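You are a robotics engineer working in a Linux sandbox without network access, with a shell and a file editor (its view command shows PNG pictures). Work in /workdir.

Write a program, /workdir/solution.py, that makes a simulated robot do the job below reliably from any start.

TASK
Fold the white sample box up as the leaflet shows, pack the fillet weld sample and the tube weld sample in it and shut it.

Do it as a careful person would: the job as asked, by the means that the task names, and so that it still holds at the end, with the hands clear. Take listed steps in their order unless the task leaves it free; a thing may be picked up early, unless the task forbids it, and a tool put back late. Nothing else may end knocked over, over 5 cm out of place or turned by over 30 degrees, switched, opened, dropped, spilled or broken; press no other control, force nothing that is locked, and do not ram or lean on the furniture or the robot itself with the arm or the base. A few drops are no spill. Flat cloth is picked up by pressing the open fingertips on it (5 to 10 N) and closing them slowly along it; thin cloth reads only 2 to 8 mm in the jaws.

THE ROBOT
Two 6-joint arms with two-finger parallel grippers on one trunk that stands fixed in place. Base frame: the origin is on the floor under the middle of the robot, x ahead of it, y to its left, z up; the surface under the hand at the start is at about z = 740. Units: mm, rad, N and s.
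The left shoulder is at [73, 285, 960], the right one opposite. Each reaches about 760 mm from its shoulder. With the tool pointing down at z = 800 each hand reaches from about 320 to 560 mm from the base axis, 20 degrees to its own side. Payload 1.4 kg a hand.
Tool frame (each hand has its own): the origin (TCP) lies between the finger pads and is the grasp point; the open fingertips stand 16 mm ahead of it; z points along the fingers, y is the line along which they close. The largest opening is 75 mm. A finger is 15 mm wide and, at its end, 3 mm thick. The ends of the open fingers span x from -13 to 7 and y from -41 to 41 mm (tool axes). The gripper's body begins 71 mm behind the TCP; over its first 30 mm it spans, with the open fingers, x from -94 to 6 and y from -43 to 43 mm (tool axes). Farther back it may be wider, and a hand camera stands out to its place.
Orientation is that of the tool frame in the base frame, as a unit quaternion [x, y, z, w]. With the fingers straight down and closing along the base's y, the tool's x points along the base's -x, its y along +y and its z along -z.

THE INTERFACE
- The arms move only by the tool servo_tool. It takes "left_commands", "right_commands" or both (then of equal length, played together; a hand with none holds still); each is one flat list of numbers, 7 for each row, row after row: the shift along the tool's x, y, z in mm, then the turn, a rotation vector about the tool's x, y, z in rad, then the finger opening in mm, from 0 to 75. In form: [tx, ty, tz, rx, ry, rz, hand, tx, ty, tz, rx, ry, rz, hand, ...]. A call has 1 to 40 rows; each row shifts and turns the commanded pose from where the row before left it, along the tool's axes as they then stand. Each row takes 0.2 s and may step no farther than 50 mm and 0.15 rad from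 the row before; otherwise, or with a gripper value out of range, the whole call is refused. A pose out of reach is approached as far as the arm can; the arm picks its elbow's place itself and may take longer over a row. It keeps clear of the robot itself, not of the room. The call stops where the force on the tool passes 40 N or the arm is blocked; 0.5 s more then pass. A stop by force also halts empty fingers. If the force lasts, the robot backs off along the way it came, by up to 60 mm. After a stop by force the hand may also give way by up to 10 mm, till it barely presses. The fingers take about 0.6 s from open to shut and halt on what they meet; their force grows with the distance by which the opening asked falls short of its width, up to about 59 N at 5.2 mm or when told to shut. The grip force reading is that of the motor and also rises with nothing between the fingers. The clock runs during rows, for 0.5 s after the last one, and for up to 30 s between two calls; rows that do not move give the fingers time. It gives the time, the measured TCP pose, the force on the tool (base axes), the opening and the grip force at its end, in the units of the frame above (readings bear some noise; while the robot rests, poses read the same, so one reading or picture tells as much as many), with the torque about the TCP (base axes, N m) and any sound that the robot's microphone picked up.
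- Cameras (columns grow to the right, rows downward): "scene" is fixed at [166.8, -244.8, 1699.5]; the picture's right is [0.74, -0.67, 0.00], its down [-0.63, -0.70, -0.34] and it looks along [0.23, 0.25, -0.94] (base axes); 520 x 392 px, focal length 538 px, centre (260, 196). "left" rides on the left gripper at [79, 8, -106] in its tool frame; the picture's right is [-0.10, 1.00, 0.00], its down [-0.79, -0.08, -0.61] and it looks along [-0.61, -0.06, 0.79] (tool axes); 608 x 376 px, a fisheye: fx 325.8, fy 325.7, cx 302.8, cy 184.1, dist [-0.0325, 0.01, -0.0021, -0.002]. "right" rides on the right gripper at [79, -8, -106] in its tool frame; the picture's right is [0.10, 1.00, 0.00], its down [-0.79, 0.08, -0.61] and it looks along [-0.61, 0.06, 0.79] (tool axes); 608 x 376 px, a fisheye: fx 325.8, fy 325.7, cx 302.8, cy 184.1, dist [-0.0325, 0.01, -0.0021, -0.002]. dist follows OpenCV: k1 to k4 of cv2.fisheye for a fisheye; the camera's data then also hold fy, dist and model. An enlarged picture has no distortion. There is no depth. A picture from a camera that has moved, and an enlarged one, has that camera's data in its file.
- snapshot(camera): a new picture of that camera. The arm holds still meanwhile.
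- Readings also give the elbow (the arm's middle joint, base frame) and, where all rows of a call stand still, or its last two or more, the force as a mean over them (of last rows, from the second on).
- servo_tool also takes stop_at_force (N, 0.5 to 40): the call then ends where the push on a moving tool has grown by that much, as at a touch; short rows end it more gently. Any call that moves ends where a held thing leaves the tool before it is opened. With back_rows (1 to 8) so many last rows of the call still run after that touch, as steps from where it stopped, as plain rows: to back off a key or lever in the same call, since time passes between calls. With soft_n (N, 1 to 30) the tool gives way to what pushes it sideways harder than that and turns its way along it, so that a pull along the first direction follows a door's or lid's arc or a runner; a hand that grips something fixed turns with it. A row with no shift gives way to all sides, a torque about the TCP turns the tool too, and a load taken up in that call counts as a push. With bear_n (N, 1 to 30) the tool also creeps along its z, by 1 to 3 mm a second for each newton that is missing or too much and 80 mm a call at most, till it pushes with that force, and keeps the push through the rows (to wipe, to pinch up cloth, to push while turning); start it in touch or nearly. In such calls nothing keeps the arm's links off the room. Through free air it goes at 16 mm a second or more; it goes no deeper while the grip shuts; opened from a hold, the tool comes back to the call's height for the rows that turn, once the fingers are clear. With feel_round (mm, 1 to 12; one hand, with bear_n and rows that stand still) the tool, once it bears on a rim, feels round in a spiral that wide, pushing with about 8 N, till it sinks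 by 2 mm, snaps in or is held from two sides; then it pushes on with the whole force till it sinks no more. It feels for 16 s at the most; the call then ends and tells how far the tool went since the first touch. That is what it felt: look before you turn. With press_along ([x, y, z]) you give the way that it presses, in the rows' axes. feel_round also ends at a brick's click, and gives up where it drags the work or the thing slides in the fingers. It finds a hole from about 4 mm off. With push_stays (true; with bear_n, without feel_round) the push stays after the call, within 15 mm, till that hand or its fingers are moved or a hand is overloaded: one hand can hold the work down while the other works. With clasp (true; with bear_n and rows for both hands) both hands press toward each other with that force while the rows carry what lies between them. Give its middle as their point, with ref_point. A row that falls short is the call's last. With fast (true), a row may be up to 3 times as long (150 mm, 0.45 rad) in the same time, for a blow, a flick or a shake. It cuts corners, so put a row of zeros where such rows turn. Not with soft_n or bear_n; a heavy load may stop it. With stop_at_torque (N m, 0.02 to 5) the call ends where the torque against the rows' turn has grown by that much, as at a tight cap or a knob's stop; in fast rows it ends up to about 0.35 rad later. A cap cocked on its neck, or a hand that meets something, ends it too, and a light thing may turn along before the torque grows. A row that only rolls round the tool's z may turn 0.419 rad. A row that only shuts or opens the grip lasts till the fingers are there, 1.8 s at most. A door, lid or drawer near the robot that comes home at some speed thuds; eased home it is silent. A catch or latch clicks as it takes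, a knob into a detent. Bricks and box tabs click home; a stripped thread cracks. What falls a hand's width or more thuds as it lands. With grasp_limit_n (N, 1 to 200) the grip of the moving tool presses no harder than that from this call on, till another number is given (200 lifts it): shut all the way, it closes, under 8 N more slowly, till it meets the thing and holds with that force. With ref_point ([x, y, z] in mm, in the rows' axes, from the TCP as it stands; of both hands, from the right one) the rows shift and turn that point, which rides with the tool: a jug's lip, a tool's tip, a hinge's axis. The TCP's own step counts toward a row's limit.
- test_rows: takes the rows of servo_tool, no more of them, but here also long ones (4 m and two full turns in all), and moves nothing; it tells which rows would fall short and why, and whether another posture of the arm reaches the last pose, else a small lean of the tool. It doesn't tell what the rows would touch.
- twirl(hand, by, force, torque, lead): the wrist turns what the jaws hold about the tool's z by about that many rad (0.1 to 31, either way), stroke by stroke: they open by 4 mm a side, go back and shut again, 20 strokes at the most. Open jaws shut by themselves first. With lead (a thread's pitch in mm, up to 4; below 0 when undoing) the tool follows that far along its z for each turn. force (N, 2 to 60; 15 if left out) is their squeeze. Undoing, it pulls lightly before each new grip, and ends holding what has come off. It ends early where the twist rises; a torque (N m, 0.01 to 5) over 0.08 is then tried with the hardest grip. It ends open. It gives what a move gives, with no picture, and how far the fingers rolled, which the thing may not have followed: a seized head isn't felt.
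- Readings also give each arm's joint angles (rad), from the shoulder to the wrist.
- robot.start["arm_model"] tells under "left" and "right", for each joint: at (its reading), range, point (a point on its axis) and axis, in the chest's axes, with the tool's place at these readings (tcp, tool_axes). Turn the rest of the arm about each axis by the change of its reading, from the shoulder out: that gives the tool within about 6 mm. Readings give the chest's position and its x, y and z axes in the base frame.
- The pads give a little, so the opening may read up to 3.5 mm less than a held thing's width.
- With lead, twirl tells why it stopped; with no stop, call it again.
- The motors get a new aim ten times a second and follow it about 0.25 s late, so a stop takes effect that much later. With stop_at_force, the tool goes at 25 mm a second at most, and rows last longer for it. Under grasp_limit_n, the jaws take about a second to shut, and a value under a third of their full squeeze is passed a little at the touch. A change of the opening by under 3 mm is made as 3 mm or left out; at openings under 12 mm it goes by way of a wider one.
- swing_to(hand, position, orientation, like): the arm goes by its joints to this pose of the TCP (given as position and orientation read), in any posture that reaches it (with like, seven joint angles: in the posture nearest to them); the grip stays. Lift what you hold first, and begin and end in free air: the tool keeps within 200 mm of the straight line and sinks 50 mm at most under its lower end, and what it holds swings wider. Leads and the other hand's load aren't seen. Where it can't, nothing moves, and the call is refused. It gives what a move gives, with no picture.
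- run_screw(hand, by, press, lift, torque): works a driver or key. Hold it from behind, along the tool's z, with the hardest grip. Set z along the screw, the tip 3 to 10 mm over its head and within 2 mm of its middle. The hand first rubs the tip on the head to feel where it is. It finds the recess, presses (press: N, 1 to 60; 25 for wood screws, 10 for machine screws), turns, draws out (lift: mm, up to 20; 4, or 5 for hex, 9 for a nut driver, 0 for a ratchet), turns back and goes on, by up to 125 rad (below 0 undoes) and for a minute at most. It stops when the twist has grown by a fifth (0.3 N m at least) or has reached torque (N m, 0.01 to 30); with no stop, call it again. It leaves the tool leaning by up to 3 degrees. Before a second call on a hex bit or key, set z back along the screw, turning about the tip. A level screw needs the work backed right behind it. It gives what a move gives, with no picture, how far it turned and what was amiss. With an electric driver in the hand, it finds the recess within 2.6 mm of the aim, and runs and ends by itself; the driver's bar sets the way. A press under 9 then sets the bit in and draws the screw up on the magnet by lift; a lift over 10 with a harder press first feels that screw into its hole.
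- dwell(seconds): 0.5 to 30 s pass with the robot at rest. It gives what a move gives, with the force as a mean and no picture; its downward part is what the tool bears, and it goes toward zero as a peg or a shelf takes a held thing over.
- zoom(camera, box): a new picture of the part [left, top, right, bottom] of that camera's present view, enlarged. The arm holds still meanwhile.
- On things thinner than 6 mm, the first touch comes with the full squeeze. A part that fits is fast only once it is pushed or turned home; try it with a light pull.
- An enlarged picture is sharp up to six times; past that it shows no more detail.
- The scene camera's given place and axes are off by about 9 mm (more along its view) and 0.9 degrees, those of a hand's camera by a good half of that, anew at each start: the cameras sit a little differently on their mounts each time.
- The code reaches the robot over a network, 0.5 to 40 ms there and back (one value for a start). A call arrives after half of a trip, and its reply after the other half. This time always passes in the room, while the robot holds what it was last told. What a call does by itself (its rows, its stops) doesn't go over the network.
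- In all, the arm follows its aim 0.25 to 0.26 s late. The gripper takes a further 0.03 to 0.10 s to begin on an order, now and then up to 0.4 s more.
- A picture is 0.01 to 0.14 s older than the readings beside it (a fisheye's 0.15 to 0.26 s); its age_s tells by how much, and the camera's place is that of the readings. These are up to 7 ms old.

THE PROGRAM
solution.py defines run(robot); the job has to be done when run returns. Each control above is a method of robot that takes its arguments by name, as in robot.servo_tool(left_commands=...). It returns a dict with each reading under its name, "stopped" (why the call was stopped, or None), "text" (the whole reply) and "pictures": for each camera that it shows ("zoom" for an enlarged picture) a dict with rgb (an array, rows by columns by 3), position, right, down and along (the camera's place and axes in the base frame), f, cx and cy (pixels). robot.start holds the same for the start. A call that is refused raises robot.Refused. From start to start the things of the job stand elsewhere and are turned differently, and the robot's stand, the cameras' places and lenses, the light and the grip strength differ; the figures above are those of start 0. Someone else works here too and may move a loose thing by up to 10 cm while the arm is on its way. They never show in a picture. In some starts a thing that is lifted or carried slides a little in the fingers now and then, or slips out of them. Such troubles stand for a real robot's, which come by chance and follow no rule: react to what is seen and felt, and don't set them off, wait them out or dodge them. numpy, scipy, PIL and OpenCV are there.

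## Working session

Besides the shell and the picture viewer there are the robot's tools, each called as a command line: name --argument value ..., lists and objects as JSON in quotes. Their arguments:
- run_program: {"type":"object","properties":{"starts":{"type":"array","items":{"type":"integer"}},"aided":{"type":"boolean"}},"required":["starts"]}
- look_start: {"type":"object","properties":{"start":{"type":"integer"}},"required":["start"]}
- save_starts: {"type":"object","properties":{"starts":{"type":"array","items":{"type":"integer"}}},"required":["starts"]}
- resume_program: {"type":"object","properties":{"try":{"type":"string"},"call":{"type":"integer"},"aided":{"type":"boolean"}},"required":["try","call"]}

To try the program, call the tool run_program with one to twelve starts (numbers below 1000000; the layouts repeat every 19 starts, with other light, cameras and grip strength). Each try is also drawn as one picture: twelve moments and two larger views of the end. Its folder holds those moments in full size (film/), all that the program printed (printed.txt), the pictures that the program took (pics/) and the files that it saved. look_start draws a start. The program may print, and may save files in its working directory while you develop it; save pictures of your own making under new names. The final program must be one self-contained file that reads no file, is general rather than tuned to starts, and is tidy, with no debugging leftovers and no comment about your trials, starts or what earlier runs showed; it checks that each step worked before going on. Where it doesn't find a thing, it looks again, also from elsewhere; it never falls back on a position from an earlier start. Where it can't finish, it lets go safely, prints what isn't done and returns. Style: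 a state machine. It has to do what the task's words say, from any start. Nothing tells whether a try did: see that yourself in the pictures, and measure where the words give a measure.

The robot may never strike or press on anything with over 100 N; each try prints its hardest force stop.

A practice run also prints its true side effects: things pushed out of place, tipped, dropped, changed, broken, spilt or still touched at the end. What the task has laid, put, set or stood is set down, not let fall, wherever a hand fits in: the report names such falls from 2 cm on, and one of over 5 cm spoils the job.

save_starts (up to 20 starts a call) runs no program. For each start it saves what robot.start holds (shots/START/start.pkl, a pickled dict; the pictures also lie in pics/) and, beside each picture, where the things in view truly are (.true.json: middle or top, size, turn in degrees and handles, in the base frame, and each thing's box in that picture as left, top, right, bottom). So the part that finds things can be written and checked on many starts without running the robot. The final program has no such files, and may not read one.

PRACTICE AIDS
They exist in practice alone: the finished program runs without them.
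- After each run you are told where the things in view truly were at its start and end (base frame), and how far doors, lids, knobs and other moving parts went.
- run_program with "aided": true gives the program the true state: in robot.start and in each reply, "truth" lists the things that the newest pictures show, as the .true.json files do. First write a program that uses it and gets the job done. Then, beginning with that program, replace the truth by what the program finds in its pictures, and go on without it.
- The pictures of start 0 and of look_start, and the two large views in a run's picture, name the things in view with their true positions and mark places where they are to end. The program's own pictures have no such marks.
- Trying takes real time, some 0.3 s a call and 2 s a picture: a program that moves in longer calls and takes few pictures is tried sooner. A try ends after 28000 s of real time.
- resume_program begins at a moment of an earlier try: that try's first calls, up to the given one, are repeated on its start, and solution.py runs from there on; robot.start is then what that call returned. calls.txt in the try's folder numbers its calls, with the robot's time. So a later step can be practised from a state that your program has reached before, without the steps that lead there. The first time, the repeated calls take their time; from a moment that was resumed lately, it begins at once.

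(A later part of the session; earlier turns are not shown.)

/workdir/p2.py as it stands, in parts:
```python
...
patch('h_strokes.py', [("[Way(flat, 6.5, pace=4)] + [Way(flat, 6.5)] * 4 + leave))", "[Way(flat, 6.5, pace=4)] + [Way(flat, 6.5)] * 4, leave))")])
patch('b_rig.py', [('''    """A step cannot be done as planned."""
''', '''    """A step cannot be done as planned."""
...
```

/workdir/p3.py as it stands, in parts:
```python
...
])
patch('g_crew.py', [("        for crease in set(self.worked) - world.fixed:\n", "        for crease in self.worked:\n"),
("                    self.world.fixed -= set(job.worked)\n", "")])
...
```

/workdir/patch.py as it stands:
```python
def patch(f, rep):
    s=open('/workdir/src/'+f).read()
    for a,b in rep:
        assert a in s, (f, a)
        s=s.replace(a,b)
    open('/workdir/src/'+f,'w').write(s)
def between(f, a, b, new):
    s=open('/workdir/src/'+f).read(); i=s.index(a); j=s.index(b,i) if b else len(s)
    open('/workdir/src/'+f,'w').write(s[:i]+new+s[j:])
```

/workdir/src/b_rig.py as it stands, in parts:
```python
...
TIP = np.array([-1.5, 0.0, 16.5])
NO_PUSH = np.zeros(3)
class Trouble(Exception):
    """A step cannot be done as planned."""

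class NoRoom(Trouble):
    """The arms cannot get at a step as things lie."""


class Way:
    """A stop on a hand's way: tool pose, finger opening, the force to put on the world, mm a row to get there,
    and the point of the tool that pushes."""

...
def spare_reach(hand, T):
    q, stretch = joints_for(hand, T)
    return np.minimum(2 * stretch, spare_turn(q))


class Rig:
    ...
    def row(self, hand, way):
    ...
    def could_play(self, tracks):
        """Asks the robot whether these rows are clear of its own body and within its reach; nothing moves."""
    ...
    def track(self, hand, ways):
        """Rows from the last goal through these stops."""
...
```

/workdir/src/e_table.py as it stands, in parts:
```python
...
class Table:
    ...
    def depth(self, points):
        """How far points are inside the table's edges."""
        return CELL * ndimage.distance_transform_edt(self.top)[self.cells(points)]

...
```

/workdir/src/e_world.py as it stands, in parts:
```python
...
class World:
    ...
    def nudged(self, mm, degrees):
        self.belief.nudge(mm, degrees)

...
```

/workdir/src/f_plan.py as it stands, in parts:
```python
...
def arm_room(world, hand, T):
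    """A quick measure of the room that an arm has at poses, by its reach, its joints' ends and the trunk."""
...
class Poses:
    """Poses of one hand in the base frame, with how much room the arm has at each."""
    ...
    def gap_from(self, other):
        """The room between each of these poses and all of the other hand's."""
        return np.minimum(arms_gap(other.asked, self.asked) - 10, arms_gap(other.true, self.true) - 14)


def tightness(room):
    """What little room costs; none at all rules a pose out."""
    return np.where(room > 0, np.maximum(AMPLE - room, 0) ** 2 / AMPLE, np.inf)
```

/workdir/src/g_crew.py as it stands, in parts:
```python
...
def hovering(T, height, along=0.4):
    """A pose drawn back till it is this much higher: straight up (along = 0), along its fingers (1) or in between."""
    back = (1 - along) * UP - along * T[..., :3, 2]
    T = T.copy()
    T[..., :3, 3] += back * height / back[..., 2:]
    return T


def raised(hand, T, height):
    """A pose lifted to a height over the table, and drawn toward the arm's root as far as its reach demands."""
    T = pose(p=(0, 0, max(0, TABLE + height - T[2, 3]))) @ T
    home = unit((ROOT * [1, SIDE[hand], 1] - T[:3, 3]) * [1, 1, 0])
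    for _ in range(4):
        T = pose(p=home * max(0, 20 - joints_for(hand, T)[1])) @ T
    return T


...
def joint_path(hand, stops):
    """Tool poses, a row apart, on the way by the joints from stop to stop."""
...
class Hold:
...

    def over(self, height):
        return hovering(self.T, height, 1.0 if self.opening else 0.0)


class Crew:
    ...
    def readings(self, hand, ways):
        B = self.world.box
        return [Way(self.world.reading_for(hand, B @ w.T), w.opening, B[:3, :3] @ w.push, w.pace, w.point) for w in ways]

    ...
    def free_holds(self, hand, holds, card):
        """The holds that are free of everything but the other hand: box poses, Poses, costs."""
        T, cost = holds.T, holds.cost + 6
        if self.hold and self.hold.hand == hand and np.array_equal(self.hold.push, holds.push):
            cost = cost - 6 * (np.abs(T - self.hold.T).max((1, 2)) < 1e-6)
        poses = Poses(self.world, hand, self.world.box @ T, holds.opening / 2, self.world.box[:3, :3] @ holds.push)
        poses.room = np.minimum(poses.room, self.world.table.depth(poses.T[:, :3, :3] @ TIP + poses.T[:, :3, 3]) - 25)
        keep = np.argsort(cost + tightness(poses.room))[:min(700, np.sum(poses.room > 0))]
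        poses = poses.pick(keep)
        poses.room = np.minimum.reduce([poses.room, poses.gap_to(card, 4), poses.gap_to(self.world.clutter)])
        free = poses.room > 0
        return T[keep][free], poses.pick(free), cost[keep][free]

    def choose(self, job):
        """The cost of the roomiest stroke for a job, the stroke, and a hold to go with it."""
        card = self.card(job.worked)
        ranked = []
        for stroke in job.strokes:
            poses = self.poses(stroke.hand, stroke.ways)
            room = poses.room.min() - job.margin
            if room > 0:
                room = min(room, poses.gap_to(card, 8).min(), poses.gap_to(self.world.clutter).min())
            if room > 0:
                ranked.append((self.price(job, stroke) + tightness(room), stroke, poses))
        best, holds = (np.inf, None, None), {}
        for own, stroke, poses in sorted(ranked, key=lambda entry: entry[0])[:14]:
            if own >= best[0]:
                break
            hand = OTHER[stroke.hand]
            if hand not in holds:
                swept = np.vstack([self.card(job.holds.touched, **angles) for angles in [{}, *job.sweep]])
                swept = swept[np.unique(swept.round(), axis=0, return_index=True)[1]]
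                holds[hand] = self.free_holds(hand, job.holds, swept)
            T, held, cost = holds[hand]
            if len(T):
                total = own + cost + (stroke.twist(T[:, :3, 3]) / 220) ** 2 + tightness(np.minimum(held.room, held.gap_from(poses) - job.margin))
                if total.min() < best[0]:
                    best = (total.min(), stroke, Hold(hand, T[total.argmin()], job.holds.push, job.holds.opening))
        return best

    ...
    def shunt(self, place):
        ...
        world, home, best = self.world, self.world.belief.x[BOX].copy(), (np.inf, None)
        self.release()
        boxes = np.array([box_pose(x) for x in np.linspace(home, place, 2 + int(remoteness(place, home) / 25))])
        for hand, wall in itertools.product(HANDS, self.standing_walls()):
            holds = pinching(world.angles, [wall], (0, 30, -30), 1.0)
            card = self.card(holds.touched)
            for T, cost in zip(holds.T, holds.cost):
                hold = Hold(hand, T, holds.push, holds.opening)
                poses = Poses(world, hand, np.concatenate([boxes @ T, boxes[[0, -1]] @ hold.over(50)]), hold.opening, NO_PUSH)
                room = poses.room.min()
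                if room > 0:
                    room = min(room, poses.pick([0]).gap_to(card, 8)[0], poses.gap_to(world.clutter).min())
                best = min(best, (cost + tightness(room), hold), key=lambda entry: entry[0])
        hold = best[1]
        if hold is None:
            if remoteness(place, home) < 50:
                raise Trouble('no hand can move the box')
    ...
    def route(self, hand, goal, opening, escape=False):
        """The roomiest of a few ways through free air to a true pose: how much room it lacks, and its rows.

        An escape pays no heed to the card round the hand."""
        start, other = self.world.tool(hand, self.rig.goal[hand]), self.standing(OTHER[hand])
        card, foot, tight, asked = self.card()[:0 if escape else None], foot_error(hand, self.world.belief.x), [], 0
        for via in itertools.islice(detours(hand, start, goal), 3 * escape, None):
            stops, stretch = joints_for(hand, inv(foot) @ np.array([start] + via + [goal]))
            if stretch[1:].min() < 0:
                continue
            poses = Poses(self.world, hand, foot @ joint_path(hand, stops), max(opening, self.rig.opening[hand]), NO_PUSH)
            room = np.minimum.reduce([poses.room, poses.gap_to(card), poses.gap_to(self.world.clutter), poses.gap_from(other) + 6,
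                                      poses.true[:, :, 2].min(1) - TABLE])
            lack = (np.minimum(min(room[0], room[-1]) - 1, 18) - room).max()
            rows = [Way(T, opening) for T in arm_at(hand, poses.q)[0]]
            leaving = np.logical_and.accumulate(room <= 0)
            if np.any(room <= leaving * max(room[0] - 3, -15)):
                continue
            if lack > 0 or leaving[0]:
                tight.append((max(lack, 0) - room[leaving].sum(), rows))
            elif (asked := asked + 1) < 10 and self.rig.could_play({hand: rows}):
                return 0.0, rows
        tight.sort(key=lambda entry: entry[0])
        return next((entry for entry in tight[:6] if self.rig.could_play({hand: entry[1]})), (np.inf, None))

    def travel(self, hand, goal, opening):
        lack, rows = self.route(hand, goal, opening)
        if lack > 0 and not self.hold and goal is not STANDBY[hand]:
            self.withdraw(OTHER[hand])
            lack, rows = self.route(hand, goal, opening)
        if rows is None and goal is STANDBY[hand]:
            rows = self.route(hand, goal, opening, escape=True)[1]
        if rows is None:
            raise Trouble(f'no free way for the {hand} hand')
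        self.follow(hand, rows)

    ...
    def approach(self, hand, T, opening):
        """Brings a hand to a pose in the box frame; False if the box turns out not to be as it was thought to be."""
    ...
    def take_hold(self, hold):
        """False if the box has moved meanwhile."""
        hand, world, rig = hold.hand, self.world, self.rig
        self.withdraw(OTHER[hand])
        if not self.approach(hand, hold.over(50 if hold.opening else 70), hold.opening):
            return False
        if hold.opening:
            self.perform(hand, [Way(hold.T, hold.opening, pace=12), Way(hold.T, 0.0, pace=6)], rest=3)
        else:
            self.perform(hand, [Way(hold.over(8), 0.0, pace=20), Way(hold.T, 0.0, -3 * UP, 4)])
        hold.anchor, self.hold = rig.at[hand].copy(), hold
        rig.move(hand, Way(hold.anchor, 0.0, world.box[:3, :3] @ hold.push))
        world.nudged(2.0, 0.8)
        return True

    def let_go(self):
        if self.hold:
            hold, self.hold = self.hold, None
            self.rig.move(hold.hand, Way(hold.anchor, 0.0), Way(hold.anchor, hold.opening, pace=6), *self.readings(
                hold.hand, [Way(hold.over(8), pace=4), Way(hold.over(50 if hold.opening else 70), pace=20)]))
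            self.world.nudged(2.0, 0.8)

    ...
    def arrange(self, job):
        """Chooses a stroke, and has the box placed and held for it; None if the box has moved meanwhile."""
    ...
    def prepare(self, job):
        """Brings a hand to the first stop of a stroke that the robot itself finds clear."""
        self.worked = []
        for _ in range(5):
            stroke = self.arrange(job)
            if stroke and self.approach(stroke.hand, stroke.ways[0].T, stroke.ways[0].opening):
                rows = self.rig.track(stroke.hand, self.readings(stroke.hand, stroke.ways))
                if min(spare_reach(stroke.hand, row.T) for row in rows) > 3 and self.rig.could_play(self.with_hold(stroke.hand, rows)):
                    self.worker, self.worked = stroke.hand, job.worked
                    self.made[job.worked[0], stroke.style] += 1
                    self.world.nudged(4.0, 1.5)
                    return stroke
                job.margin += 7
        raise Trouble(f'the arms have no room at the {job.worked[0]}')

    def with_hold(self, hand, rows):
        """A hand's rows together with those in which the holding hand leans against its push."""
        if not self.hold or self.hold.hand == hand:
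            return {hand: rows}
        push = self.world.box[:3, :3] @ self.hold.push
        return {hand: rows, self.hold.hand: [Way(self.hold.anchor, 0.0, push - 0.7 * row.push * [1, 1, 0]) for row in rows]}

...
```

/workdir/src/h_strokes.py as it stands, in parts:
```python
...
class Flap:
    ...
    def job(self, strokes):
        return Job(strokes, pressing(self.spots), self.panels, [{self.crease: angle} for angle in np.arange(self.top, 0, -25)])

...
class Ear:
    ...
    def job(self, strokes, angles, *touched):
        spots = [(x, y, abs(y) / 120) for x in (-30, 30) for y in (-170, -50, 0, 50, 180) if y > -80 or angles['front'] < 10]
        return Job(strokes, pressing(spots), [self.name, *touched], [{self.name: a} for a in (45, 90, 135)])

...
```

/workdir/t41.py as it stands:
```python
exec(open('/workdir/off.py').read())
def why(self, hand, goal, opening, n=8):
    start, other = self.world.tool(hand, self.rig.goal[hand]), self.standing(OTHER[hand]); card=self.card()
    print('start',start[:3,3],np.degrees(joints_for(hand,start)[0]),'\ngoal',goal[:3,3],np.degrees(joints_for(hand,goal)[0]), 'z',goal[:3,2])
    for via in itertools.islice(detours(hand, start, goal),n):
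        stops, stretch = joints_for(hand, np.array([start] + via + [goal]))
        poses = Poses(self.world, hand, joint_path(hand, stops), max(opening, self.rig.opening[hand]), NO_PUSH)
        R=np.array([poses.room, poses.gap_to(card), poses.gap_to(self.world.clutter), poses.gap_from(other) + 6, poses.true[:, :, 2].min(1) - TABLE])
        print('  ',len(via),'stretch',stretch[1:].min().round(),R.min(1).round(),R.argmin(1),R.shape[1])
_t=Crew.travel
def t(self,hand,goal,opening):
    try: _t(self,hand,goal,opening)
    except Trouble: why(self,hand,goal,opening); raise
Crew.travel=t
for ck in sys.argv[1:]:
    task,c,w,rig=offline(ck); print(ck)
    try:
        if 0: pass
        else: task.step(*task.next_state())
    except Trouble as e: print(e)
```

```bash
cd /workdir && cat src/e_world.py
```

```text
# The filter's state: the box, its creases, the scene camera's error and, for each arm, its errors.
BOX, ANGLES, SCENE = slice(0, 3), slice(3, 17), slice(17, 23)
ARM = {'left': 23, 'right': 51}
OFFSET, SAG, FOOT, MOUNT, PLAY = 0, 6, 10, 16, 22
ARM_SIGMA = np.array([0.02, 0.02, 0.02, 0.04, 0.03, 0.03] + [0.002, 0.002, 0.015, 0.01] + [4.0] * 3 + [0.012] * 3
                     + [3.5] * 3 + [0.006] * 3 + [0.0035, 0.003, 0.003, 0.009, 0.006, 0.006])
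SCENE_SIGMA = np.array([8.0, 8.0, 12.0, 0.012, 0.012, 0.012])
TABLE_MIDDLE = np.array([420.0, 40.0])
TIP_CORNER = np.array([6.0, 38.8, 16.0])
SHOVE = (40.0, 15.0)  # mm, degrees
SOUGHT_TOGETHER = [[(crease,)] for crease in CREASES[:6]] + [[('front',), ('top', 'inner')], [('back',), ('lid',)]] + [[(crease,)] for crease in CREASES[-3:]]
SETTLE = (24, 16, 10, 7, 5, 3, 3)


def skew(v):
    return np.array([[0, -v[2], v[1]], [v[2], 0, -v[0]], [-v[1], v[0], 0]])


def joint_slip(hand, q, x, play):
    """How far the joints truly stand from their readings, and the weight's torque on the four that it bends."""
    e = x[ARM[hand]:ARM[hand] + len(ARM_SIGMA)]
    T, points, axes = arm_at(hand, q)
    p = np.moveaxis(points, -2, 0)
    masses = (((p[1] + p[2]) / 2, 1.4, 1), ((p[2] + p[3]) / 2, 1.0, 2), (p[4], 0.6, 3), (p[4] + 66 * T[..., :3, 2], 0.8, 5))
    load = np.stack([sum(-9.81e-3 * m * dot(cross(c - p[j], UP), axes[..., j, :]) for c, m, last in masses if last >= j)
                     for j in range(1, 5)], -1)
    slip = e[OFFSET:SAG] + play * e[PLAY:] + 0 * q
    slip[..., 1:5] += e[SAG:FOOT] * load
    return slip, load


def foot_error(hand, x):
    e = x[ARM[hand] + FOOT:ARM[hand] + MOUNT]
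    return pose(p=e[:3]) @ turned_about(ROOT * [1, SIDE[hand], 1], e[3:])


def arm_truth(hand, read, x, play=1.0):
    """The true tool pose for a read one, and how a point riding on the tool moves with the arm's errors."""
    q = joints_for(hand, read)[0]
    slip, load = joint_slip(hand, q, x, play)
    points, axes = arm_at(hand, q)[1:]

    def jacobian(at):
        J = np.zeros((6, len(ARM_SIGMA)))
        J[:, OFFSET:SAG] = np.vstack([cross(axes, at - points).T, axes.T])
        J[:, SAG:FOOT] = J[:, 1:5] * load
        J[:, FOOT:MOUNT] = np.eye(6)
        J[:3, FOOT + 3:MOUNT] = -skew(at - points[0])
        J[:, PLAY:] = J[:, OFFSET:SAG] * play
        return J

    return foot_error(hand, x) @ arm_at(hand, q + slip)[0], jacobian


class Belief:
    """A mean and a covariance, with how well they explained the last pictures."""

    def __init__(self, x, P):
        self.x, self.P = x.copy(), P.copy()
        self.seen, self.matched = np.zeros(len(NAMES)), np.zeros(len(NAMES))
        self.share, self.score, self.moved = 0.0, 0.0, False

    def loosen(self, index, sigma, value=None):
        """Adds doubt to one entry; with a value, starts it afresh."""
        if value is not None:
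            self.x[index] = value
            self.P[index, :] = self.P[:, index] = 0
        self.P[index, index] += sigma ** 2

    def shares(self):
        """The creases whose panels should have shown well, and how much of their edges did."""
        return [(crease, self.matched[k] / self.seen[k]) for k, crease in enumerate(CREASES, 1) if self.seen[k] > 12]

    def nudge(self, mm, degrees):
        """The box may have moved by about this much."""
        for index, sigma in enumerate((mm, mm, math.radians(degrees))):
            self.loosen(index, sigma)


class World:
    """What is known of the box and of the robot's own errors, kept up from pictures."""

    def __init__(self, rig):
        self.rig = rig
        sigma = np.concatenate([[200.0, 200.0, 1.0], np.full(14, 0.3), SCENE_SIGMA, ARM_SIGMA, ARM_SIGMA])
        self.belief = Belief(np.zeros(len(sigma)), np.diag(sigma ** 2))
        self.belief.x[:2] = TABLE_MIDDLE
        self.mount = {h: pose(aim([-0.6095, -0.0598 * SIDE[h], 0.7906], [-0.787, -0.0767 * SIDE[h], -0.6124]),
                              [79.4, 7.8 * SIDE[h], -106.3]) for h in HANDS}
        self.last_look = {h: rig.at[h].copy() for h in HANDS}
        self.table, self.views, self.tips_seen, self.found = Table(), {}, set(), False
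        self.unproven = collections.Counter()  # How many more pictures have to bear a crease's angle out.
        self.loose, self.packed = [], []  # Samples, in the base frame and in the box frame.
        self.gaping = False  # The samples were seen in a box whose outline looks shut.

    @property
    def box(self):
        return box_pose(self.belief.x)

    @property
    def angles(self):
        return dict(zip(CREASES, self.belief.x[ANGLES]))

    @property
    def unclear(self):
        return [crease for crease in CREASES if self.doubt(crease) > 2.5]

    @property
    def clutter(self):
        return np.vstack([self.table.obstacles] + [thing.points() for thing in self.loose])

    def in_box(self, thing):
        return np.abs(apply(inv(self.box), thing.T[:3, 3])[:2]).max() < 70

    def doubt(self, crease):
        return math.sqrt(self.belief.P.diagonal()[3 + CREASES.index(crease)])

    def expect(self, crease, value, sigma):
        self.belief.loosen(3 + CREASES.index(crease), sigma, value)
        self.unproven[crease] = 3 * (sigma >= 2)

    def bent(self, crease, sigma):
        self.expect(crease, None, sigma)

    def nudged(self, mm, degrees):
        self.belief.nudge(mm, degrees)

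    def slide_cost(self, places):
        """What it costs to slide the box to these places close by other things; infinite where it would meet one or leave the table."""
        home, frames = self.belief.x[BOX], panel_poses(self.angles)
        outline = np.vstack([apply(frames[NAMES[k]], [*p, 0.0]) for k, p in zip(EDGE_PANEL[::4], EDGE_PLACE[::4])])
        way = home + np.linspace(0, 1, 6)[:, None, None] * (places - home)
        turned = (outline[:, 0] + 1j * outline[:, 1]) * np.exp(1j * way[..., 2:])
        points = way[..., None, :2] + np.stack([turned.real, turned.imag], -1)
        gap = self.table.gap(points, np.vstack([np.zeros((0, 3))] + [thing.points() for thing in self.loose])).min(-1)
        depth = self.table.depth(points[..., EDGE_PANEL[::4] == 0, :]).min(-1)
        free = (gap.min(0) >= np.minimum(gap[0], 14)) & (depth.min(0) >= np.minimum(depth[0], 20)) & (depth[-1] > 0)
        return np.where(free, np.maximum(34 - gap[1:].min(0), 0) ** 2 / 50, np.inf)

    def kept_play(self, hand, read):
        step = inv(self.last_look[hand]) @ read
        return 0.8 * math.exp(-np.linalg.norm(step[:3, 3]) / 150 - np.linalg.norm(rotvec(step[:3, :3])) / 0.6)

    def tool(self, hand, read=None):
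        read = self.rig.at[hand] if read is None else read
        return arm_truth(hand, read, self.belief.x, self.kept_play(hand, read))[0]

    def joints(self, hand, T, play=0.0):
        """The joint readings at which the tool truly stands at T, and the arm's stretch left."""
        true, stretch = joints_for(hand, inv(foot_error(hand, self.belief.x)) @ T)
        q = true - joint_slip(hand, true, self.belief.x, play)[0]
        return true - joint_slip(hand, q, self.belief.x, play)[0], stretch

    def reading_for(self, hand, T):
        """The pose that the readings show when the tool truly stands at T."""
        rough = arm_at(hand, self.joints(hand, T)[0])[0]
        return arm_at(hand, self.joints(hand, T, self.kept_play(hand, rough))[0])[0]

    def camera(self, view, x):
        """The true place of a view's camera, and its twist by the state."""
        J = np.zeros((6, len(x)))
        if view.read is None:
            J[:, SCENE] = np.eye(6)
            e, T = x[SCENE], view.cam.T
            return pose(rot(e[3:]) @ T[:3, :3], T[:3, 3] + e[:3]), J
        first = ARM[view.name]
        tool, jacobian = arm_truth(view.name, view.read, x)
        C = tool @ self.true_mount(view.name, x)
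        J[:, first:first + len(ARM_SIGMA)] = jacobian(C[:3, 3])
        J[:3, first + MOUNT:first + MOUNT + 3] = J[3:, first + MOUNT + 3:first + PLAY] = tool[:3, :3]
        return C, J

    def true_mount(self, hand, x):
        e, M = x[ARM[hand] + MOUNT:ARM[hand] + PLAY], self.mount[hand]
        return pose(rot(e[3:]) @ M[:3, :3], M[:3, 3] + e[:3])

    def view(self, name, picture):
        """Prepares a picture: notes the hand's pose and blanks out what the robot hides."""
        cam, b = Camera(picture), self.belief
        view = View(name, cam, None if name == 'scene' else cam.T @ inv(self.mount[name]))
        if view.read is not None:
            if name not in self.tips_seen and self.rig.width[name] > 70 and self.see_fingertips(name, cam):
                self.tips_seen.add(name)
            kept = self.kept_play(name, view.read)
            part = slice(ARM[name] + PLAY, ARM[name] + len(ARM_SIGMA))
            b.x[part] *= kept
            b.P[part, :] *= kept
            b.P[:, part] *= kept
            b.P[part, part] += (1 - kept ** 2) * np.diag(ARM_SIGMA[PLAY:] ** 2)
            self.last_look[name] = view.read
        self.blank_out(view)
        self.views[name] = view
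        return view

    def blank_out(self, view):
        x = self.belief.x
        back = inv(self.camera(view, x)[0])
        hulls = [apply(back, p) for p in trunk_hulls()]
        for h in HANDS:
            if h == view.name:
                hulls += [apply(inv(self.true_mount(h, x)), p) for p in gripper_hulls(self.rig.width[h])]
            else:
                hulls += [apply(back, p) for p in arm_hulls(h, self.tool(h), self.rig.width[h])]
        view.usable = np.pad(~hull_mask(view.cam, hulls, 4)[3:-3, 3:-3], 3).astype(np.float32)

    def edges(self, view, x):
        """The edges in a view for a state, and how they shift with it."""
        C, twist = self.camera(view, x)
        edges = Edges(view, C, x[:17])
        J = edges.by_camera() @ twist
        J[:, :17] += edges.by_box()
        return edges, J

    def fit(self, views, prior, start=None, reaches=SETTLE, without=()):
        """The belief after laying the model's edges on those in the views; panels that some creases move may be left out."""
        x = (prior.x if start is None else start).copy()
        root = np.linalg.cholesky(prior.P + 1e-12 * np.eye(len(x)))
        counted = ~MOVED[[CREASES.index(name) for name in without]].any(0)
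        for reach in reaches:
            rows = []
            for view in views:
                edges, J = self.edges(view, x)
                shift, strength = edges.nearest(reach)
                rows.append((J @ root, shift, strength * edges.weight * counted[edges.panel]))
            J, shift, weight = (np.concatenate(part) for part in zip(*rows))
            pull, step = np.linalg.solve(root, prior.x - x), np.zeros(len(x))
            for width in (0.6 * reach, 0.4 * reach, 0.25 * reach):
                w = weight / (1 + ((shift - J @ step) / max(width, 1.5)) ** 2) ** 2 / (2.0 + 0.3 * reach * reach)
                information = np.eye(len(x)) + (J.T * w) @ J
                step = np.linalg.solve(information, pull + J.T @ (w * shift))
            x += root @ step
        result = Belief(x, root @ np.linalg.solve(information, root.T))
        result.P = (result.P + result.P.T) / 2
        for view in views:
            edges = Edges(view, self.camera(view, x)[0], x[:17])
            result.seen += np.bincount(edges.panel, edges.weight, len(NAMES)) * counted
            result.matched += np.bincount(edges.panel, edges.hits(1.5), len(NAMES)) * counted
        result.share = result.matched.sum() / max(result.seen.sum(), 1.0)
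        result.score = result.matched.sum() - 0.4 * result.seen.sum() - 0.5 * np.sum(np.linalg.solve(root, x - prior.x) ** 2)
        return result

    def locate(self, view, without):
        """Fits the box where it should be; if that fails, seeks it farther off, as far as it may have gone."""
        prior = self.belief
        best = self.fit([view], prior, without=without)
        spread = math.sqrt(prior.P[0, 0])
        if (best.share < 0.7 and best.seen.sum() > 25) or spread > 15:
            moved = Belief(prior.x, prior.P)
            moved.nudge(*SHOVE)
            faces = [apply(T, np.pad(outline, ((0, 0), (0, 1)))) for outline, T in zip(OUTLINES, panel_poses(self.angles).values())]
            turns = prior.x[2] + np.radians(np.arange(-180, 180, 5) if prior.P[2, 2] > 0.3 else np.arange(-32, 33, 4))
            card = np.clip((view.pale - 0.2) / 0.08, -1, 1) * ((view.light > -0.9) | view.wood)
            for _, *place in best_places(view, self.camera(view, prior.x)[0], card, faces, prior.x[:2], 110 + 2 * spread, turns, 5.0, 25)[:4]:
                for belief, penalty in ((prior, 0), (moved, 10)):
                    other = self.fit([view], belief, np.concatenate([place, prior.x[3:]]), without=without)
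                    other.score, other.moved = other.score - penalty, belief is moved
                    best = max(best, other, key=lambda b: b.score)
        return best

    def scan(self, view, x, axes, without):
        """The angles, one for each axis of creases, at which the box best fits a view; None if none stand out."""
        C, state = self.camera(view, x)[0], x[:17].copy()
        tied = [[3 + CREASES.index(name) for name in axis] for axis in axes]
        counted = ~MOVED[[CREASES.index(name) for name in without]].any(0)
        spans = [(-60, 130) if 'ear' in axis[0] else (0, 95 if axis[0] in ('top', 'back', 'lid') else 110) for axis in axes]
        grid = np.array(list(itertools.product(*(np.arange(*span, 2.2 * len(axes)) for span in spans))))
        grid = grid[grid.sum(1) < 150] if self.gaping and axes[0] == ('back',) else grid
        doubts = np.maximum([self.doubt(axis[0]) for axis in axes], 6)
        scores = -np.minimum((((grid - [x[k[0]] for k in tied]) / doubts) ** 2).sum(1) / 2, 5)
        for n, angles in enumerate(grid):
            for k, angle in zip(tied, angles):
                state[k] = angle
            edges = Edges(view, C, state)
            scores[n] += (edges.hits(1 + 1.5 * len(axes)) - 0.35 * edges.weight) @ counted[edges.panel]
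        best = grid[scores.argmax()]
        return best if scores.max() > scores[np.abs(grid - best).max(1) > 14].max() + 3.5 else None

    def look(self, name):
        """Takes a picture and learns from it of the box and its creases; True if it showed the box."""
        view = self.view(name, self.rig.snap(name))
        unknown = [crease for crease in CREASES if self.doubt(crease) > 8]
        seen = self.locate(view, unknown)
        if seen.share < 0.35 and seen.seen.sum() > 25:
            return False
        misfits = {crease for crease, share in seen.shares() if share < 0.3 and self.unproven[crease] > 0}
        prior = Belief(self.belief.x, self.belief.P)
        for group in SOUGHT_TOGETHER:
            axes = [axis for axis in group if axis[0] in unknown or misfits & set(sum(group, ()))]
            rest = [crease for crease in unknown if crease not in sum(axes, ())]
            if axes and not any(moved_by(crease, axes[0][0]) for crease in rest):
                angles = self.scan(view, seen.x, axes, rest)
                for axis, angle in zip(axes, () if angles is None else angles):
                    for k in (3 + CREASES.index(crease) for crease in axis):
                        prior.loosen(k, 4.0, angle)
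                        seen.x[k], unknown = angle, rest
        if seen.moved:
            prior.nudge(*SHOVE)
        seen = self.fit([view], prior, seen.x, SETTLE[2:], unknown)
        fits = seen.share > 0.45 and seen.matched.sum() > (20 if prior.P[0, 0] < 15 ** 2 else 60)
        if fits:
            self.belief, self.found = seen, True
            self.unproven.subtract(crease for crease, share in seen.shares() if share > 0.6)
        return fits

    def clarity(self, hand, T, creases):
        """How well a hand's camera would show the box and these creases from a true pose."""
        view, x = copy.copy(self.views[hand]), self.belief.x
        view.read = self.reading_for(hand, T)
        self.blank_out(view)
        edges = Edges(view, self.camera(view, x)[0], x[:17])
        shifts = np.abs(edges.by_box()[:, [3 + CREASES.index(crease) for crease in creases]])
        return np.log(1 + edges.weight @ shifts).sum() / max(len(creases), 1) + math.log(1 + min(edges.weight.sum(), 150))

    def spot(self, name, survey=False):
        """The samples in a camera's last picture; the list of loose ones is brought up to date. A survey also maps the table."""
        view = self.views[name]
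        C = self.camera(view, self.belief.x)[0]
        card = Edges(view, C, self.belief.x[:17]).card
        steel = steel_evidence(view, card)
        found = spot_samples(view, C, card, steel)
        loose = [new for new in found if all(old.moved(self.box).distance(new) > 40 for old in self.packed)]
        for old in self.loose:
            uv = view.cam.pixels(apply(inv(C), old.points()))
            gone = sample(view.usable * view.wood, uv).min() > 0.99
            if not gone and all(old.distance(new) > 40 or (survey and new.score < old.score - 0.05) for new in found):
                loose = [new for new in loose if old.distance(new) > 40] + [old]
        self.loose = sorted(loose, key=lambda thing: -thing.score)
        if survey:
            self.table.carve(view, C, card, self.loose)
        return found

    def see_fingertips(self, hand, cam):
        """Finds how the hand's camera sits from where the open fingertips show; True if both did."""
        b = self.belief
        corners = np.array([TIP_CORNER * [1, s, 1] + [0, s * (self.rig.width[hand] - 75) / 2, 0] for s in (1, -1)])

        def shown(x):
            return cam.pixels(apply(inv(self.true_mount(hand, x)), corners))

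        found = [fingertip(cam.rgb, uv) for uv in shown(b.x)]
        if any(tip is None for tip in found):
            return False
        J = np.zeros((4, len(b.x)))
        for k in range(ARM[hand] + MOUNT, ARM[hand] + PLAY):
            step = 1e-3 * np.eye(len(b.x))[k]
            J[:, k] = (shown(b.x + step) - shown(b.x)).ravel() / 1e-3
        miss = (np.array(found) - shown(b.x)).ravel()
        S = J @ b.P @ J.T + 0.6 ** 2 * np.eye(4)
        if miss @ np.linalg.solve(S, miss) > 25:
            return False
        gain = b.P @ J.T @ np.linalg.inv(S)
        b.x += gain @ miss
        b.P -= gain @ S @ gain.T
        return True


def fingertip(rgb, near, reach=30):
    """The point of the dark finger that rises into the window round near, or None."""
    left, top = int(near[0]) - reach, int(near[1]) - reach
    zoom = 4
    grey = cv2.resize(rgb[top:top + 2 * reach + 20, left:left + 2 * reach, 0].astype(np.float32), None,
                      fx=zoom, fy=zoom, interpolation=cv2.INTER_CUBIC)
    dark, light = np.percentile(grey[-20 * zoom:], 15), np.median(grey[:reach * zoom])
    if light < 1.6 * dark + 15:
        return None
    count, labels, stats, _ = cv2.connectedComponentsWithStats((grey < (dark + light) / 2).astype(np.uint8))
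    rising = [k for k in range(1, count) if stats[k, 1] + stats[k, 3] == len(grey) and stats[k, 1] > 2 * zoom]
    if not rising:
        return None
    k = max(rising, key=lambda k: stats[k, 4])
    row = stats[k, 1]
    widths = [np.sum(labels[min(row + d * zoom, len(grey) - 1)] == k) / zoom for d in (2, 12)]
    if not (3 < widths[0] < 12 and 9 < widths[1] < 24):
        return None
    column = np.flatnonzero(labels[row + zoom] == k).mean()
    return np.array([left + (column + 0.5) / zoom - 0.5, top + row / zoom - 0.5])
```

```bash
cd /workdir && cat src/a_base.py; cat src/e_table.py; grep -n "def \|^class " src/d_fit.py src/c_model.py
```

```text
import collections
import copy
import itertools
import math
import re
import numpy as np
import cv2
from scipy import ndimage
from scipy.spatial.transform import Rotation

LENGTHWISE, CROSSWISE, UP = np.eye(3)


def unit(v):
    v = np.asarray(v, float)
    return v / np.linalg.norm(v)


def dot(a, b):
    return np.sum(a * b, -1)


def cross(a, b):
    a, b = np.asarray(a, float), np.asarray(b, float)
    return a[..., [1, 2, 0]] * b[..., [2, 0, 1]] - a[..., [2, 0, 1]] * b[..., [1, 2, 0]]


def level(azimuth):
    return np.stack([np.cos(azimuth), np.sin(azimuth), 0.0 * azimuth], -1)


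def tipped(out, angle):
    """Straight up, tipped toward out by an angle."""
    angle = np.asarray(angle)[..., None]
    return out * np.sin(angle) + UP * np.cos(angle)


def rot(vec):
    return cv2.Rodrigues(np.asarray(vec, float))[0]


def about(axis, degrees):
    return rot(np.asarray(axis, float) * math.radians(degrees))


def rotvec(R):
    return Rotation.from_matrix(R).as_rotvec()


def pose(R=None, p=(0, 0, 0)):
    T = np.eye(4)
    if R is not None:
        T[:3, :3] = R
    T[:3, 3] = p
    return T


def inv(T):
    return pose(T[:3, :3].T, -T[:3, :3].T @ T[:3, 3])


def apply(T, P):
    return np.asarray(P, float) @ T[:3, :3].T + T[:3, 3]


def aim(along, closing):
    """Tool orientation with the fingers along one direction, closing along the other."""
    z = unit(along)
    y = unit(np.asarray(closing, float) - z * np.dot(closing, z))
    return np.column_stack([cross(y, z), y, z])


def blend(A, B, s):
    turn = rotvec(A[:3, :3].T @ B[:3, :3])
    return pose(A[:3, :3] @ rot(s * turn), A[:3, 3] + s * (B[:3, 3] - A[:3, 3]))


def wrap(a):
    return (a + math.pi) % (2 * math.pi) - math.pi


SIDE = {'left': 1.0, 'right': -1.0}
JOINT_LOW = np.array([-2.583, -1.536, 0.035, -1.536, 0.035, -2.059])
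JOINT_HIGH = np.array([3.019, 2.059, 3.054, 1.536, 3.107, 2.059])
ROOT = np.array([60.0, 300.0, 960.0])
SHOULDER, UPPER_ARM, FOREARM, FOREARM_BEND, WRIST, HAND, CRANK = 20.0, 264.0, 252.25, 0.2402, 74.0, 166.35, 44.1


def joints_for(hand, T):
    """The six joint angles for tool poses, and how many mm of stretch the arm has left."""
    s, x, z = SIDE[hand], T[..., :3, 0], T[..., :3, 2]
    knuckle = T[..., :3, 3] - HAND * z - CRANK * x - ROOT * [1, s, 1]
    azimuth = np.arctan2(knuckle[..., 1], knuckle[..., 0])
    out, across = level(azimuth), level(azimuth + math.pi / 2)
    pitch = np.arctan2(dot(z, out), z[..., 2]) % (2 * math.pi)
    r = dot(knuckle, out) - SHOULDER - WRIST * np.sin(pitch)
    h = knuckle[..., 2] - WRIST * np.cos(pitch)
    d = np.hypot(r, h)
    bend = np.arccos(np.clip((d * d - UPPER_ARM ** 2 - FOREARM ** 2) / (2 * UPPER_ARM * FOREARM), -1, 1))
    shoulder = np.arctan2(r, h) - np.arctan2(FOREARM * np.sin(bend), UPPER_ARM + FOREARM * np.cos(bend))
    elbow = bend + FOREARM_BEND
    ahead = tipped(out, pitch + math.pi / 2)
    roll = np.arctan2(dot(x, cross(z, ahead)), dot(x, ahead))
    yaw = math.pi / 2 + s * np.arcsin(np.clip(dot(z, across), -1, 1))
    return np.stack([-s * azimuth, shoulder, elbow, pitch - shoulder - elbow, yaw, -s * roll], -1), UPPER_ARM + FOREARM - d


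def arm_at(hand, q):
    """For joint angles: the tool's pose, points on the six joint axes, and their directions."""
    s = SIDE[hand]
    out, across = level(-s * q[..., 0]), level(math.pi / 2 - s * q[..., 0])
    root = ROOT * [1, s, 1] + 0 * out
    shoulder = root + SHOULDER * out
    elbow = shoulder + UPPER_ARM * tipped(out, q[..., 1])
    wrist = elbow + FOREARM * tipped(out, q[..., 1] + q[..., 2] - FOREARM_BEND)
    pitch = q[..., 1:4].sum(-1)
    link, ahead = tipped(out, pitch), tipped(out, pitch + math.pi / 2)
    knuckle = wrist + WRIST * link
    z = link * np.sin(q[..., 4:5]) - s * across * np.cos(q[..., 4:5])
    x = ahead * np.cos(q[..., 5:]) - s * cross(z, ahead) * np.sin(q[..., 5:])
    T = np.zeros(q.shape[:-1] + (4, 4))
    T[..., :3, :] = np.stack([x, cross(z, x), z, knuckle + HAND * z + CRANK * x], -1)
    T[..., 3, 3] = 1
    return (T, np.stack([root, shoulder, elbow, wrist, knuckle, knuckle], -2),
            np.stack([-s * UP + 0 * out, across, across, across, -s * ahead, -s * z], -2))


def joint_axes(hand, T):
    return arm_at(hand, joints_for(hand, T)[0])[1:]


CELL = 10.0
VOXELS = np.stack(np.meshgrid(np.arange(150, 861, CELL), np.arange(-640, 641, CELL), TABLE + np.arange(0, 301, 25), indexing='ij'), -1)


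def on_table(x, y, degrees, height=0.0):
    return pose(about(UP, degrees), (x, y, height))


class Kind:
    """A kind of weld sample: its size, the height of the face that shows, how thick it is where it is gripped, and how far over the table."""

    def __init__(self, name, size, face, thickness, clearance, blots=()):
        self.name, self.size, self.thickness, self.clearance, self.blots = name, np.array(size, float), thickness, clearance, blots
        self.faces = [CUBE * self.size * [0.5, 0.5, 0] + face * UP]
        self.flanks = [CUBE * [*self.size[:2] / 2, face / 2] + face / 2 * UP]


KINDS = [Kind('fillet weld sample', (80, 40, 18), 3.0, 3.0, 6.0, [CUBE * (40, 3, 7.5) + 10.5 * UP]),
         Kind('tube weld sample', (90, 20, 20), 20.0, 20.0, 4.0)]


class Sample:
    """A weld sample that was seen, with its pose and how well its shape fitted."""

    def __init__(self, kind, T, score=0.0):
        self.kind, self.T, self.score = kind, T, score

    def moved(self, T):
        return Sample(self.kind, T @ self.T)

    def points(self):
        return apply(self.T, np.array([(x, y, 1.0) for x in np.linspace(-0.5, 0.5, 7) for y in (-0.5, 0, 0.5)]) * self.kind.size)

    def distance(self, other):
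        return np.linalg.norm(self.T[:2, 3] - other.T[:2, 3])


def steel_evidence(view, card):
    """Above zero where a picture is as blue as the samples' upper faces, which are bluer than card."""
    on_card = (cv2.dilate(card, np.ones((7, 7))) > 0) & (view.usable > 0)
    card_tone = np.percentile(view.pale[on_card], 65) if on_card.any() else 0.0
    return np.clip((view.pale - np.where(on_card, max(card_tone, 0.4) + 0.1, 0.24)) / 0.08, -1, 1)


def spot_samples(view, C, card, steel):
    """The samples that show in a view."""
    found = []
    _, _, stats, centres = cv2.connectedComponentsWithStats((steel * view.usable > 0).astype(np.uint8))
    for area, centre in zip(stats[1:, 4], centres[1:]):
        ray = C[:3, :3] @ view.cam.rays(centre)
        distance = (TABLE + 10 - C[2, 3]) / min(ray[2], -0.01)
        if ray[2] > -0.35 or not 450 < area * distance ** 2 / view.cam.f.prod() / -ray[2] < 5000:
            continue
        for kind in KINDS:
            best = (0, *(C[:2, 3] + distance * ray[:2]), 0.0)
            for reach, turns, cell in ((26, np.arange(0, 180, 12), 2.0), (6, np.arange(-9, 10, 1.5), 1.0)):
                best = best_places(view, C, steel, kind.faces, np.array(best[1:3]), reach, best[3] + np.radians(turns), cell, 7,
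                                   kind.flanks, kind.blots)[0]
            found.append(Sample(kind, pose(p=CARD * sample(card, centre) * UP) @ box_pose(best[1:]), best[0]))
    samples = []
    for new in sorted(found, key=lambda new: -new.score):
        if new.score > 0.6 and all(new.distance(old) > 32 for old in samples):
            samples.append(new)
    return samples


class Table:
    """The table's top and what stands on it: room through which a camera has seen wood is free."""

    def __init__(self):
        self.free = np.zeros(VOXELS.shape[:3], bool)
        self.wood, self.other, self.roomy, self.top, self.taken = np.zeros((5, *VOXELS.shape[:2]), np.uint8)
        self.obstacles = np.zeros((0, 3))

    def carve(self, view, C, known, samples):
        """Takes in a view, in which known marks the box."""
        Q = apply(inv(C), VOXELS)
        uv, known, square = view.cam.pixels(Q), cv2.dilate(known, np.ones((9, 9))) > 0, np.ones((3, 3))

        def shows(mask, level=slice(None)):
            return (Q[:, :, level, 2] > 40) & (sample(cv2.erode(mask * view.usable, square), uv[:, :, level]) > 0.99)

        free = shows(view.wood | known)
        for thing in samples:
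            free[np.linalg.norm(VOXELS[..., :2] - thing.T[:2, 3], axis=-1) < 72] = True
        self.free |= free
        self.roomy |= ndimage.binary_erosion(free[..., 0], square)
        self.wood |= shows(view.wood, 0)
        self.other |= shows(~view.wood & ~known, 0)
        ground = cv2.morphologyEx(self.wood & ~self.other, cv2.MORPH_OPEN, square)
        if ground.any():
            self.top = cv2.fillConvexPoly(0 * ground, cv2.convexHull(cv2.findNonZero(ground)), 1)
        self.taken = cv2.erode(self.top, square, iterations=2) & self.other & ~self.roomy
        footing = cv2.morphologyEx(self.taken * ~self.free[..., 0], cv2.MORPH_OPEN, square)
        blocked = np.logical_and.accumulate(~self.free, -1) & (footing[..., None] > 0)
        skin = blocked & ~ndimage.binary_erosion(blocked, np.ones((5, 5, 1)))
        self.obstacles = VOXELS[::2, ::2][skin[::2, ::2]] + 12 * UP

    def cells(self, points):
        index = np.round((points[..., :2] - VOXELS[0, 0, 0, :2]) / CELL).astype(int)
        return tuple(np.moveaxis(np.clip(index, 0, np.array(self.top.shape) - 1), -1, 0))

    def depth(self, points):
        """How far points are inside the table's edges."""
        return CELL * ndimage.distance_transform_edt(self.top)[self.cells(points)]

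    def gap(self, points, things):
        """How far points are from anything that stands on the table, and from these things."""
        taken = self.taken > 0
        taken[self.cells(things)] = True
        return CELL * ndimage.distance_transform_edt(~taken)[self.cells(points)]
src/d_fit.py:12:def anticlockwise(points):
src/d_fit.py:18:def half_planes(outline):
src/d_fit.py:28:def depth_inside(bounds, xy):
src/d_fit.py:33:def edge_samples(spacing=3.5):
src/d_fit.py:52:def moved_by(crease, name):
src/d_fit.py:61:def hidden_by_panels(eye, points, own, poses):
src/d_fit.py:72:def gripper_hulls(opening):
src/d_fit.py:84:def arm_hulls(hand, tool, opening):
src/d_fit.py:94:def trunk_hulls():
src/d_fit.py:100:def hull_mask(cam, hulls, margin=0):
src/d_fit.py:113:def sample(image, uv):
src/d_fit.py:121:class View:
src/d_fit.py:126:    def __init__(self, name, cam, read=None):
src/d_fit.py:137:def box_pose(x):
src/d_fit.py:141:class Edges:
src/d_fit.py:144:    def __init__(self, view, C, state):
src/d_fit.py:176:    def by_camera(self):
src/d_fit.py:180:    def by_box(self):
src/d_fit.py:189:    def nearest(self, reach):
src/d_fit.py:203:    def hits(self, within):
src/d_fit.py:208:def best_places(view, C, evidence, faces, near, reach, turns, cell, band, flanks=(), blots=()):
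src/d_fit.py:214:    def shadow(points, turn):
src/d_fit.py:218:    def filled(pieces, turn):
src/c_model.py:7:def mirrored(points):
src/c_model.py:11:def flipped(points):
src/c_model.py:15:def whole(half):
src/c_model.py:42:def panel_poses(angles):
src/c_model.py:55:class Camera:
src/c_model.py:58:    def __init__(self, picture):
src/c_model.py:68:    def pixels(self, P):
src/c_model.py:77:    def rays(self, uv):
```

```bash
cd /workdir && cp -r src src_bak_087 && python3 - <<'E'
from patch import *
patch('b_rig.py',[('''class NoRoom(Trouble):
    """The arms cannot get at a step as things lie."""
''','''class NoRoom(Trouble):
    """The arms cannot get at a step as things lie."""


class NoWay(Trouble):
    """A hand cannot get to a pose through free air."""
''')])
patch('g_crew.py',[
("""        poses.room = np.minimum(poses.room, self.world.table.depth(poses.T[:, :3, :3] @ TIP + poses.T[:, :3, 3]) - 25)
""","""        poses.room = np.minimum.reduce([poses.room, self.world.table.depth(poses.T[:, :3, :3] @ TIP + poses.T[:, :3, 3]) - 25,
                                        3 * arm_room(self.world, hand, hovering(poses.T, *hover(holds.opening)))])
"""),
("""def raised(hand, T, height):""",'''def hover(opening):
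    """How high over a hold a hand comes and goes, and how far along its fingers."""
    return (50, 1.0) if opening else (70, 0.0)


def raised(hand, T, height):'''),
("""    def over(self, height):
        return hovering(self.T, height, 1.0 if self.opening else 0.0)
""","""    def over(self, height=None):
        usual, along = hover(self.opening)
        return hovering(self.T, height or usual, along)
"""),
("boxes[[0, -1]] @ hold.over(50)","boxes[[0, -1]] @ hold.over()"),
("self.approach(hand, hold.over(50 if hold.opening else 70), hold.opening)","self.approach(hand, hold.over(), hold.opening)"),
("Way(hold.over(50 if hold.opening else 70), pace=20)","Way(hold.over(), pace=20)"),
("""            poses = Poses(self.world, hand, foot @ joint_path(hand, stops), max(opening, self.rig.opening[hand]), NO_PUSH)
""","""            path = foot @ joint_path(hand, stops)
            poses = Poses(self.world, hand, path, np.maximum(opening, self.rig.opening[hand] * (np.arange(len(path)) < 5)), NO_PUSH)
"""),
("raise Trouble(f'no free way for the {hand} hand')","raise NoWay(f'no free way for the {hand} hand')"),
("tightness(np.minimum(held.room, held.gap_from(poses) - job.margin))","tightness(np.minimum(held.room, held.gap_from(poses)) - job.margin)"),
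("""            stroke = self.arrange(job)
            if stroke and self.approach(stroke.hand, stroke.ways[0].T, stroke.ways[0].opening):
                rows = self.rig.track(stroke.hand, self.readings(stroke.hand, stroke.ways))
                if min(spare_reach(stroke.hand, row.T) for row in rows) > 3 and self.rig.could_play(self.with_hold(stroke.hand, rows)):
                    self.worker, self.worked = stroke.hand, job.worked
                    self.made[job.worked[0], stroke.style] += 1
                    self.world.nudged(4.0, 1.5)
                    return stroke
                job.margin += 7
        raise Trouble(f'the arms have no room at the {job.worked[0]}')
""","""            with contextlib.suppress(NoWay):
                stroke = self.arrange(job)
                if not stroke or not self.approach(stroke.hand, stroke.ways[0].T, stroke.ways[0].opening):
                    continue
                rows = self.rig.track(stroke.hand, self.readings(stroke.hand, stroke.ways))
                if min(spare_reach(stroke.hand, row.T) for row in rows) > 3 and self.rig.could_play(self.with_hold(stroke.hand, rows)):
                    self.worker, self.worked = stroke.hand, job.worked
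                    self.made[job.worked[0], stroke.style] += 1
                    self.world.nudged(4.0, 1.5)
                    return stroke
            job.margin += 7
        raise Trouble(f'the arms have no room at the {job.worked[0]}')
"""),
])
patch('a_base.py',[("import collections\n","import collections\nimport contextlib\n")])
E
python3 t41.py 087_start10/46 087_start9/102 2>&1 | cut -c1-200; awk '/STATE 324/,0' runs/087_start5/log.txt | grep -v "look" | cut -c1-230 | head -70
```

```text
087_start10/46
STATE 46 t0 cpu0 fold_side side+
 job 53 l z[ -2   0 -10] x[ 2 10  0] hold [-35 -60] z[  0   3 -10] 
   under:  | rise [0 0 0]  | top [0 0 0] presses 1 
087_start9/102
STATE 102 t0 cpu7 fold_side side-
 job 109 l z[  2   0 -10] x[  2 -10   0] hold [  5 -30] z[  0   0 -10] 
   under:  | rise [0 0 0]  | top [0 0 0] presses 1 
STATE 324 t627 cpu116 roll_front
 job 336 r z[-4  1 -9] x[-9 -1  4] hold [ 0 35] z[  3  -2 -10] 
   !! call 345 servo_tool stopped in row 3 (right hand): the held thing left the tool; the commanded pose is now the measured one :: stopped in row 3 (right hand): the held thing left the tool; the commanded pose is now the measur
   !! call 348 servo_tool stopped in row 3 (right hand): the held thing left the tool; the commanded pose is now the measured one :: stopped in row 3 (right hand): the held thing left the tool; the commanded pose is now the measur
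  = S+=88 S-=88 fe+=88 fe-=88 F=52 T=40 I=69 box=381,71,741,1,0 | est S+=89 S-=88 F=54 T=53 I=56
STATE 406 t796 cpu130 roll_front
 job 410 r z[-4  1 -9] x[-9 -1  4] hold [ 0 35] z[  3  -2 -10] 
  = S+=90 S-=89 fe-=89 T=26 box=387,69,741,3,0 | est T=46 I=51
STATE 468 t915 cpu135 roll_front
 job 472 r z[-4  1 -9] x[-9 -1  4] hold [ 0 35] z[  3  -2 -10] 
  = T=25 box=390,69,741,5,0 | est I=48
STATE 539 t1053 cpu148 roll_front
 SHUNT [360.4  22.1  -3.2]
  -> S-=87 box=362,31,742,-1,0
 job 556 r z[-4  0 -9] x[-9  0  4] hold [-35  15] z[  0  -3 -10] 
  = fe+=94 fe-=94 F=16 T=89 I=18 box=364,30,742,-3,0 | est S-=87 F=20 T=90 I=90
STATE 632 t1235 cpu174 roll_front
 job 666 r z[-4  0 -9] x[-9  0  4] hold [-35  15] z[  0  -3 -10] 
  = I=21 box=365,30,742,-5,0 | est T=59 I=51
STATE 748 t1458 cpu206 roll_front
 SHUNT [375.  35. -30.]
  -> S-=86 box=372,36,742,-29,0
 job 765 r z[ 4  0 -9] x[9 0 4] hold [ 0 35] z[  0  -3 -10] 
   !! call 787 servo_tool stopped in row 3 (right hand): the force on the tool passed its limit at 49 N (the readings are from after the stop); the commanded pose is now the measured one :: stopped in row 3 (right hand): the force
 TROUBLE 787 the right hand was stopped at its work: stopped in row 3 (right hand): the force on the tool passed its limit at 49 N (the readings are from after the stop); the commanded pose is now the measured one
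  = S+=79 S-=71 fe+=101 fe-=97 F=10 T=120 I=57 box=375,37,742,-28,0 | est S+=79 S-=71 fe+=98 fe-=93 F=8 T=90 I=91
STATE 815 t1568 cpu225 fold front
 job 824 r z[-3  2 -9] x[-9 -1  3] hold [-25  10] z[  0   0 -10] 
   under: box=375,37,741,-28,0 | rise [-3 -4 -2]  | top [2 5 0]  
  =  | est T=88
STATE 835 t1601 cpu228 fold front
 job 839 r z[-3  4 -9] x[-9 -1  3] hold [-25  10] z[  0   0 -10] 
   under:  | rise [-3 -3 -2]  | top [0 5 2]  
  =  | est T=85 I=92
STATE 853 t1627 cpu231 fold front
 job 857 r z[  0   2 -10] x[-10   0   0] hold [-25  10] z[  0   0 -10] 
   under:  | rise [ 0 -1  0]  | top [1 8 3]  
  =  | est T=82
STATE 871 t1652 cpu233 fold front
 job 875 r z[-3  2 -9] x[-9 -1  3] hold [-25  10] z[  0   0 -10] 
   under:  | rise [-2 -3 -2]  | top [2 5 0]  
  =  | est T=80 I=96
STATE 889 t1678 cpu235 fold front
 job 893 r z[-3  4 -9] x[-9 -1  3] hold [-25  10] z[  0   0 -10] 
   under:  | rise [-3 -4 -2]  | top [0 5 2]  
  =  | est T=78 I=98
END t1715 cpu237 fold failed S-=71 be+=98 be-=93 fe+=102 F=11 T=120 I=56 box=375,37,742,-28,0
```

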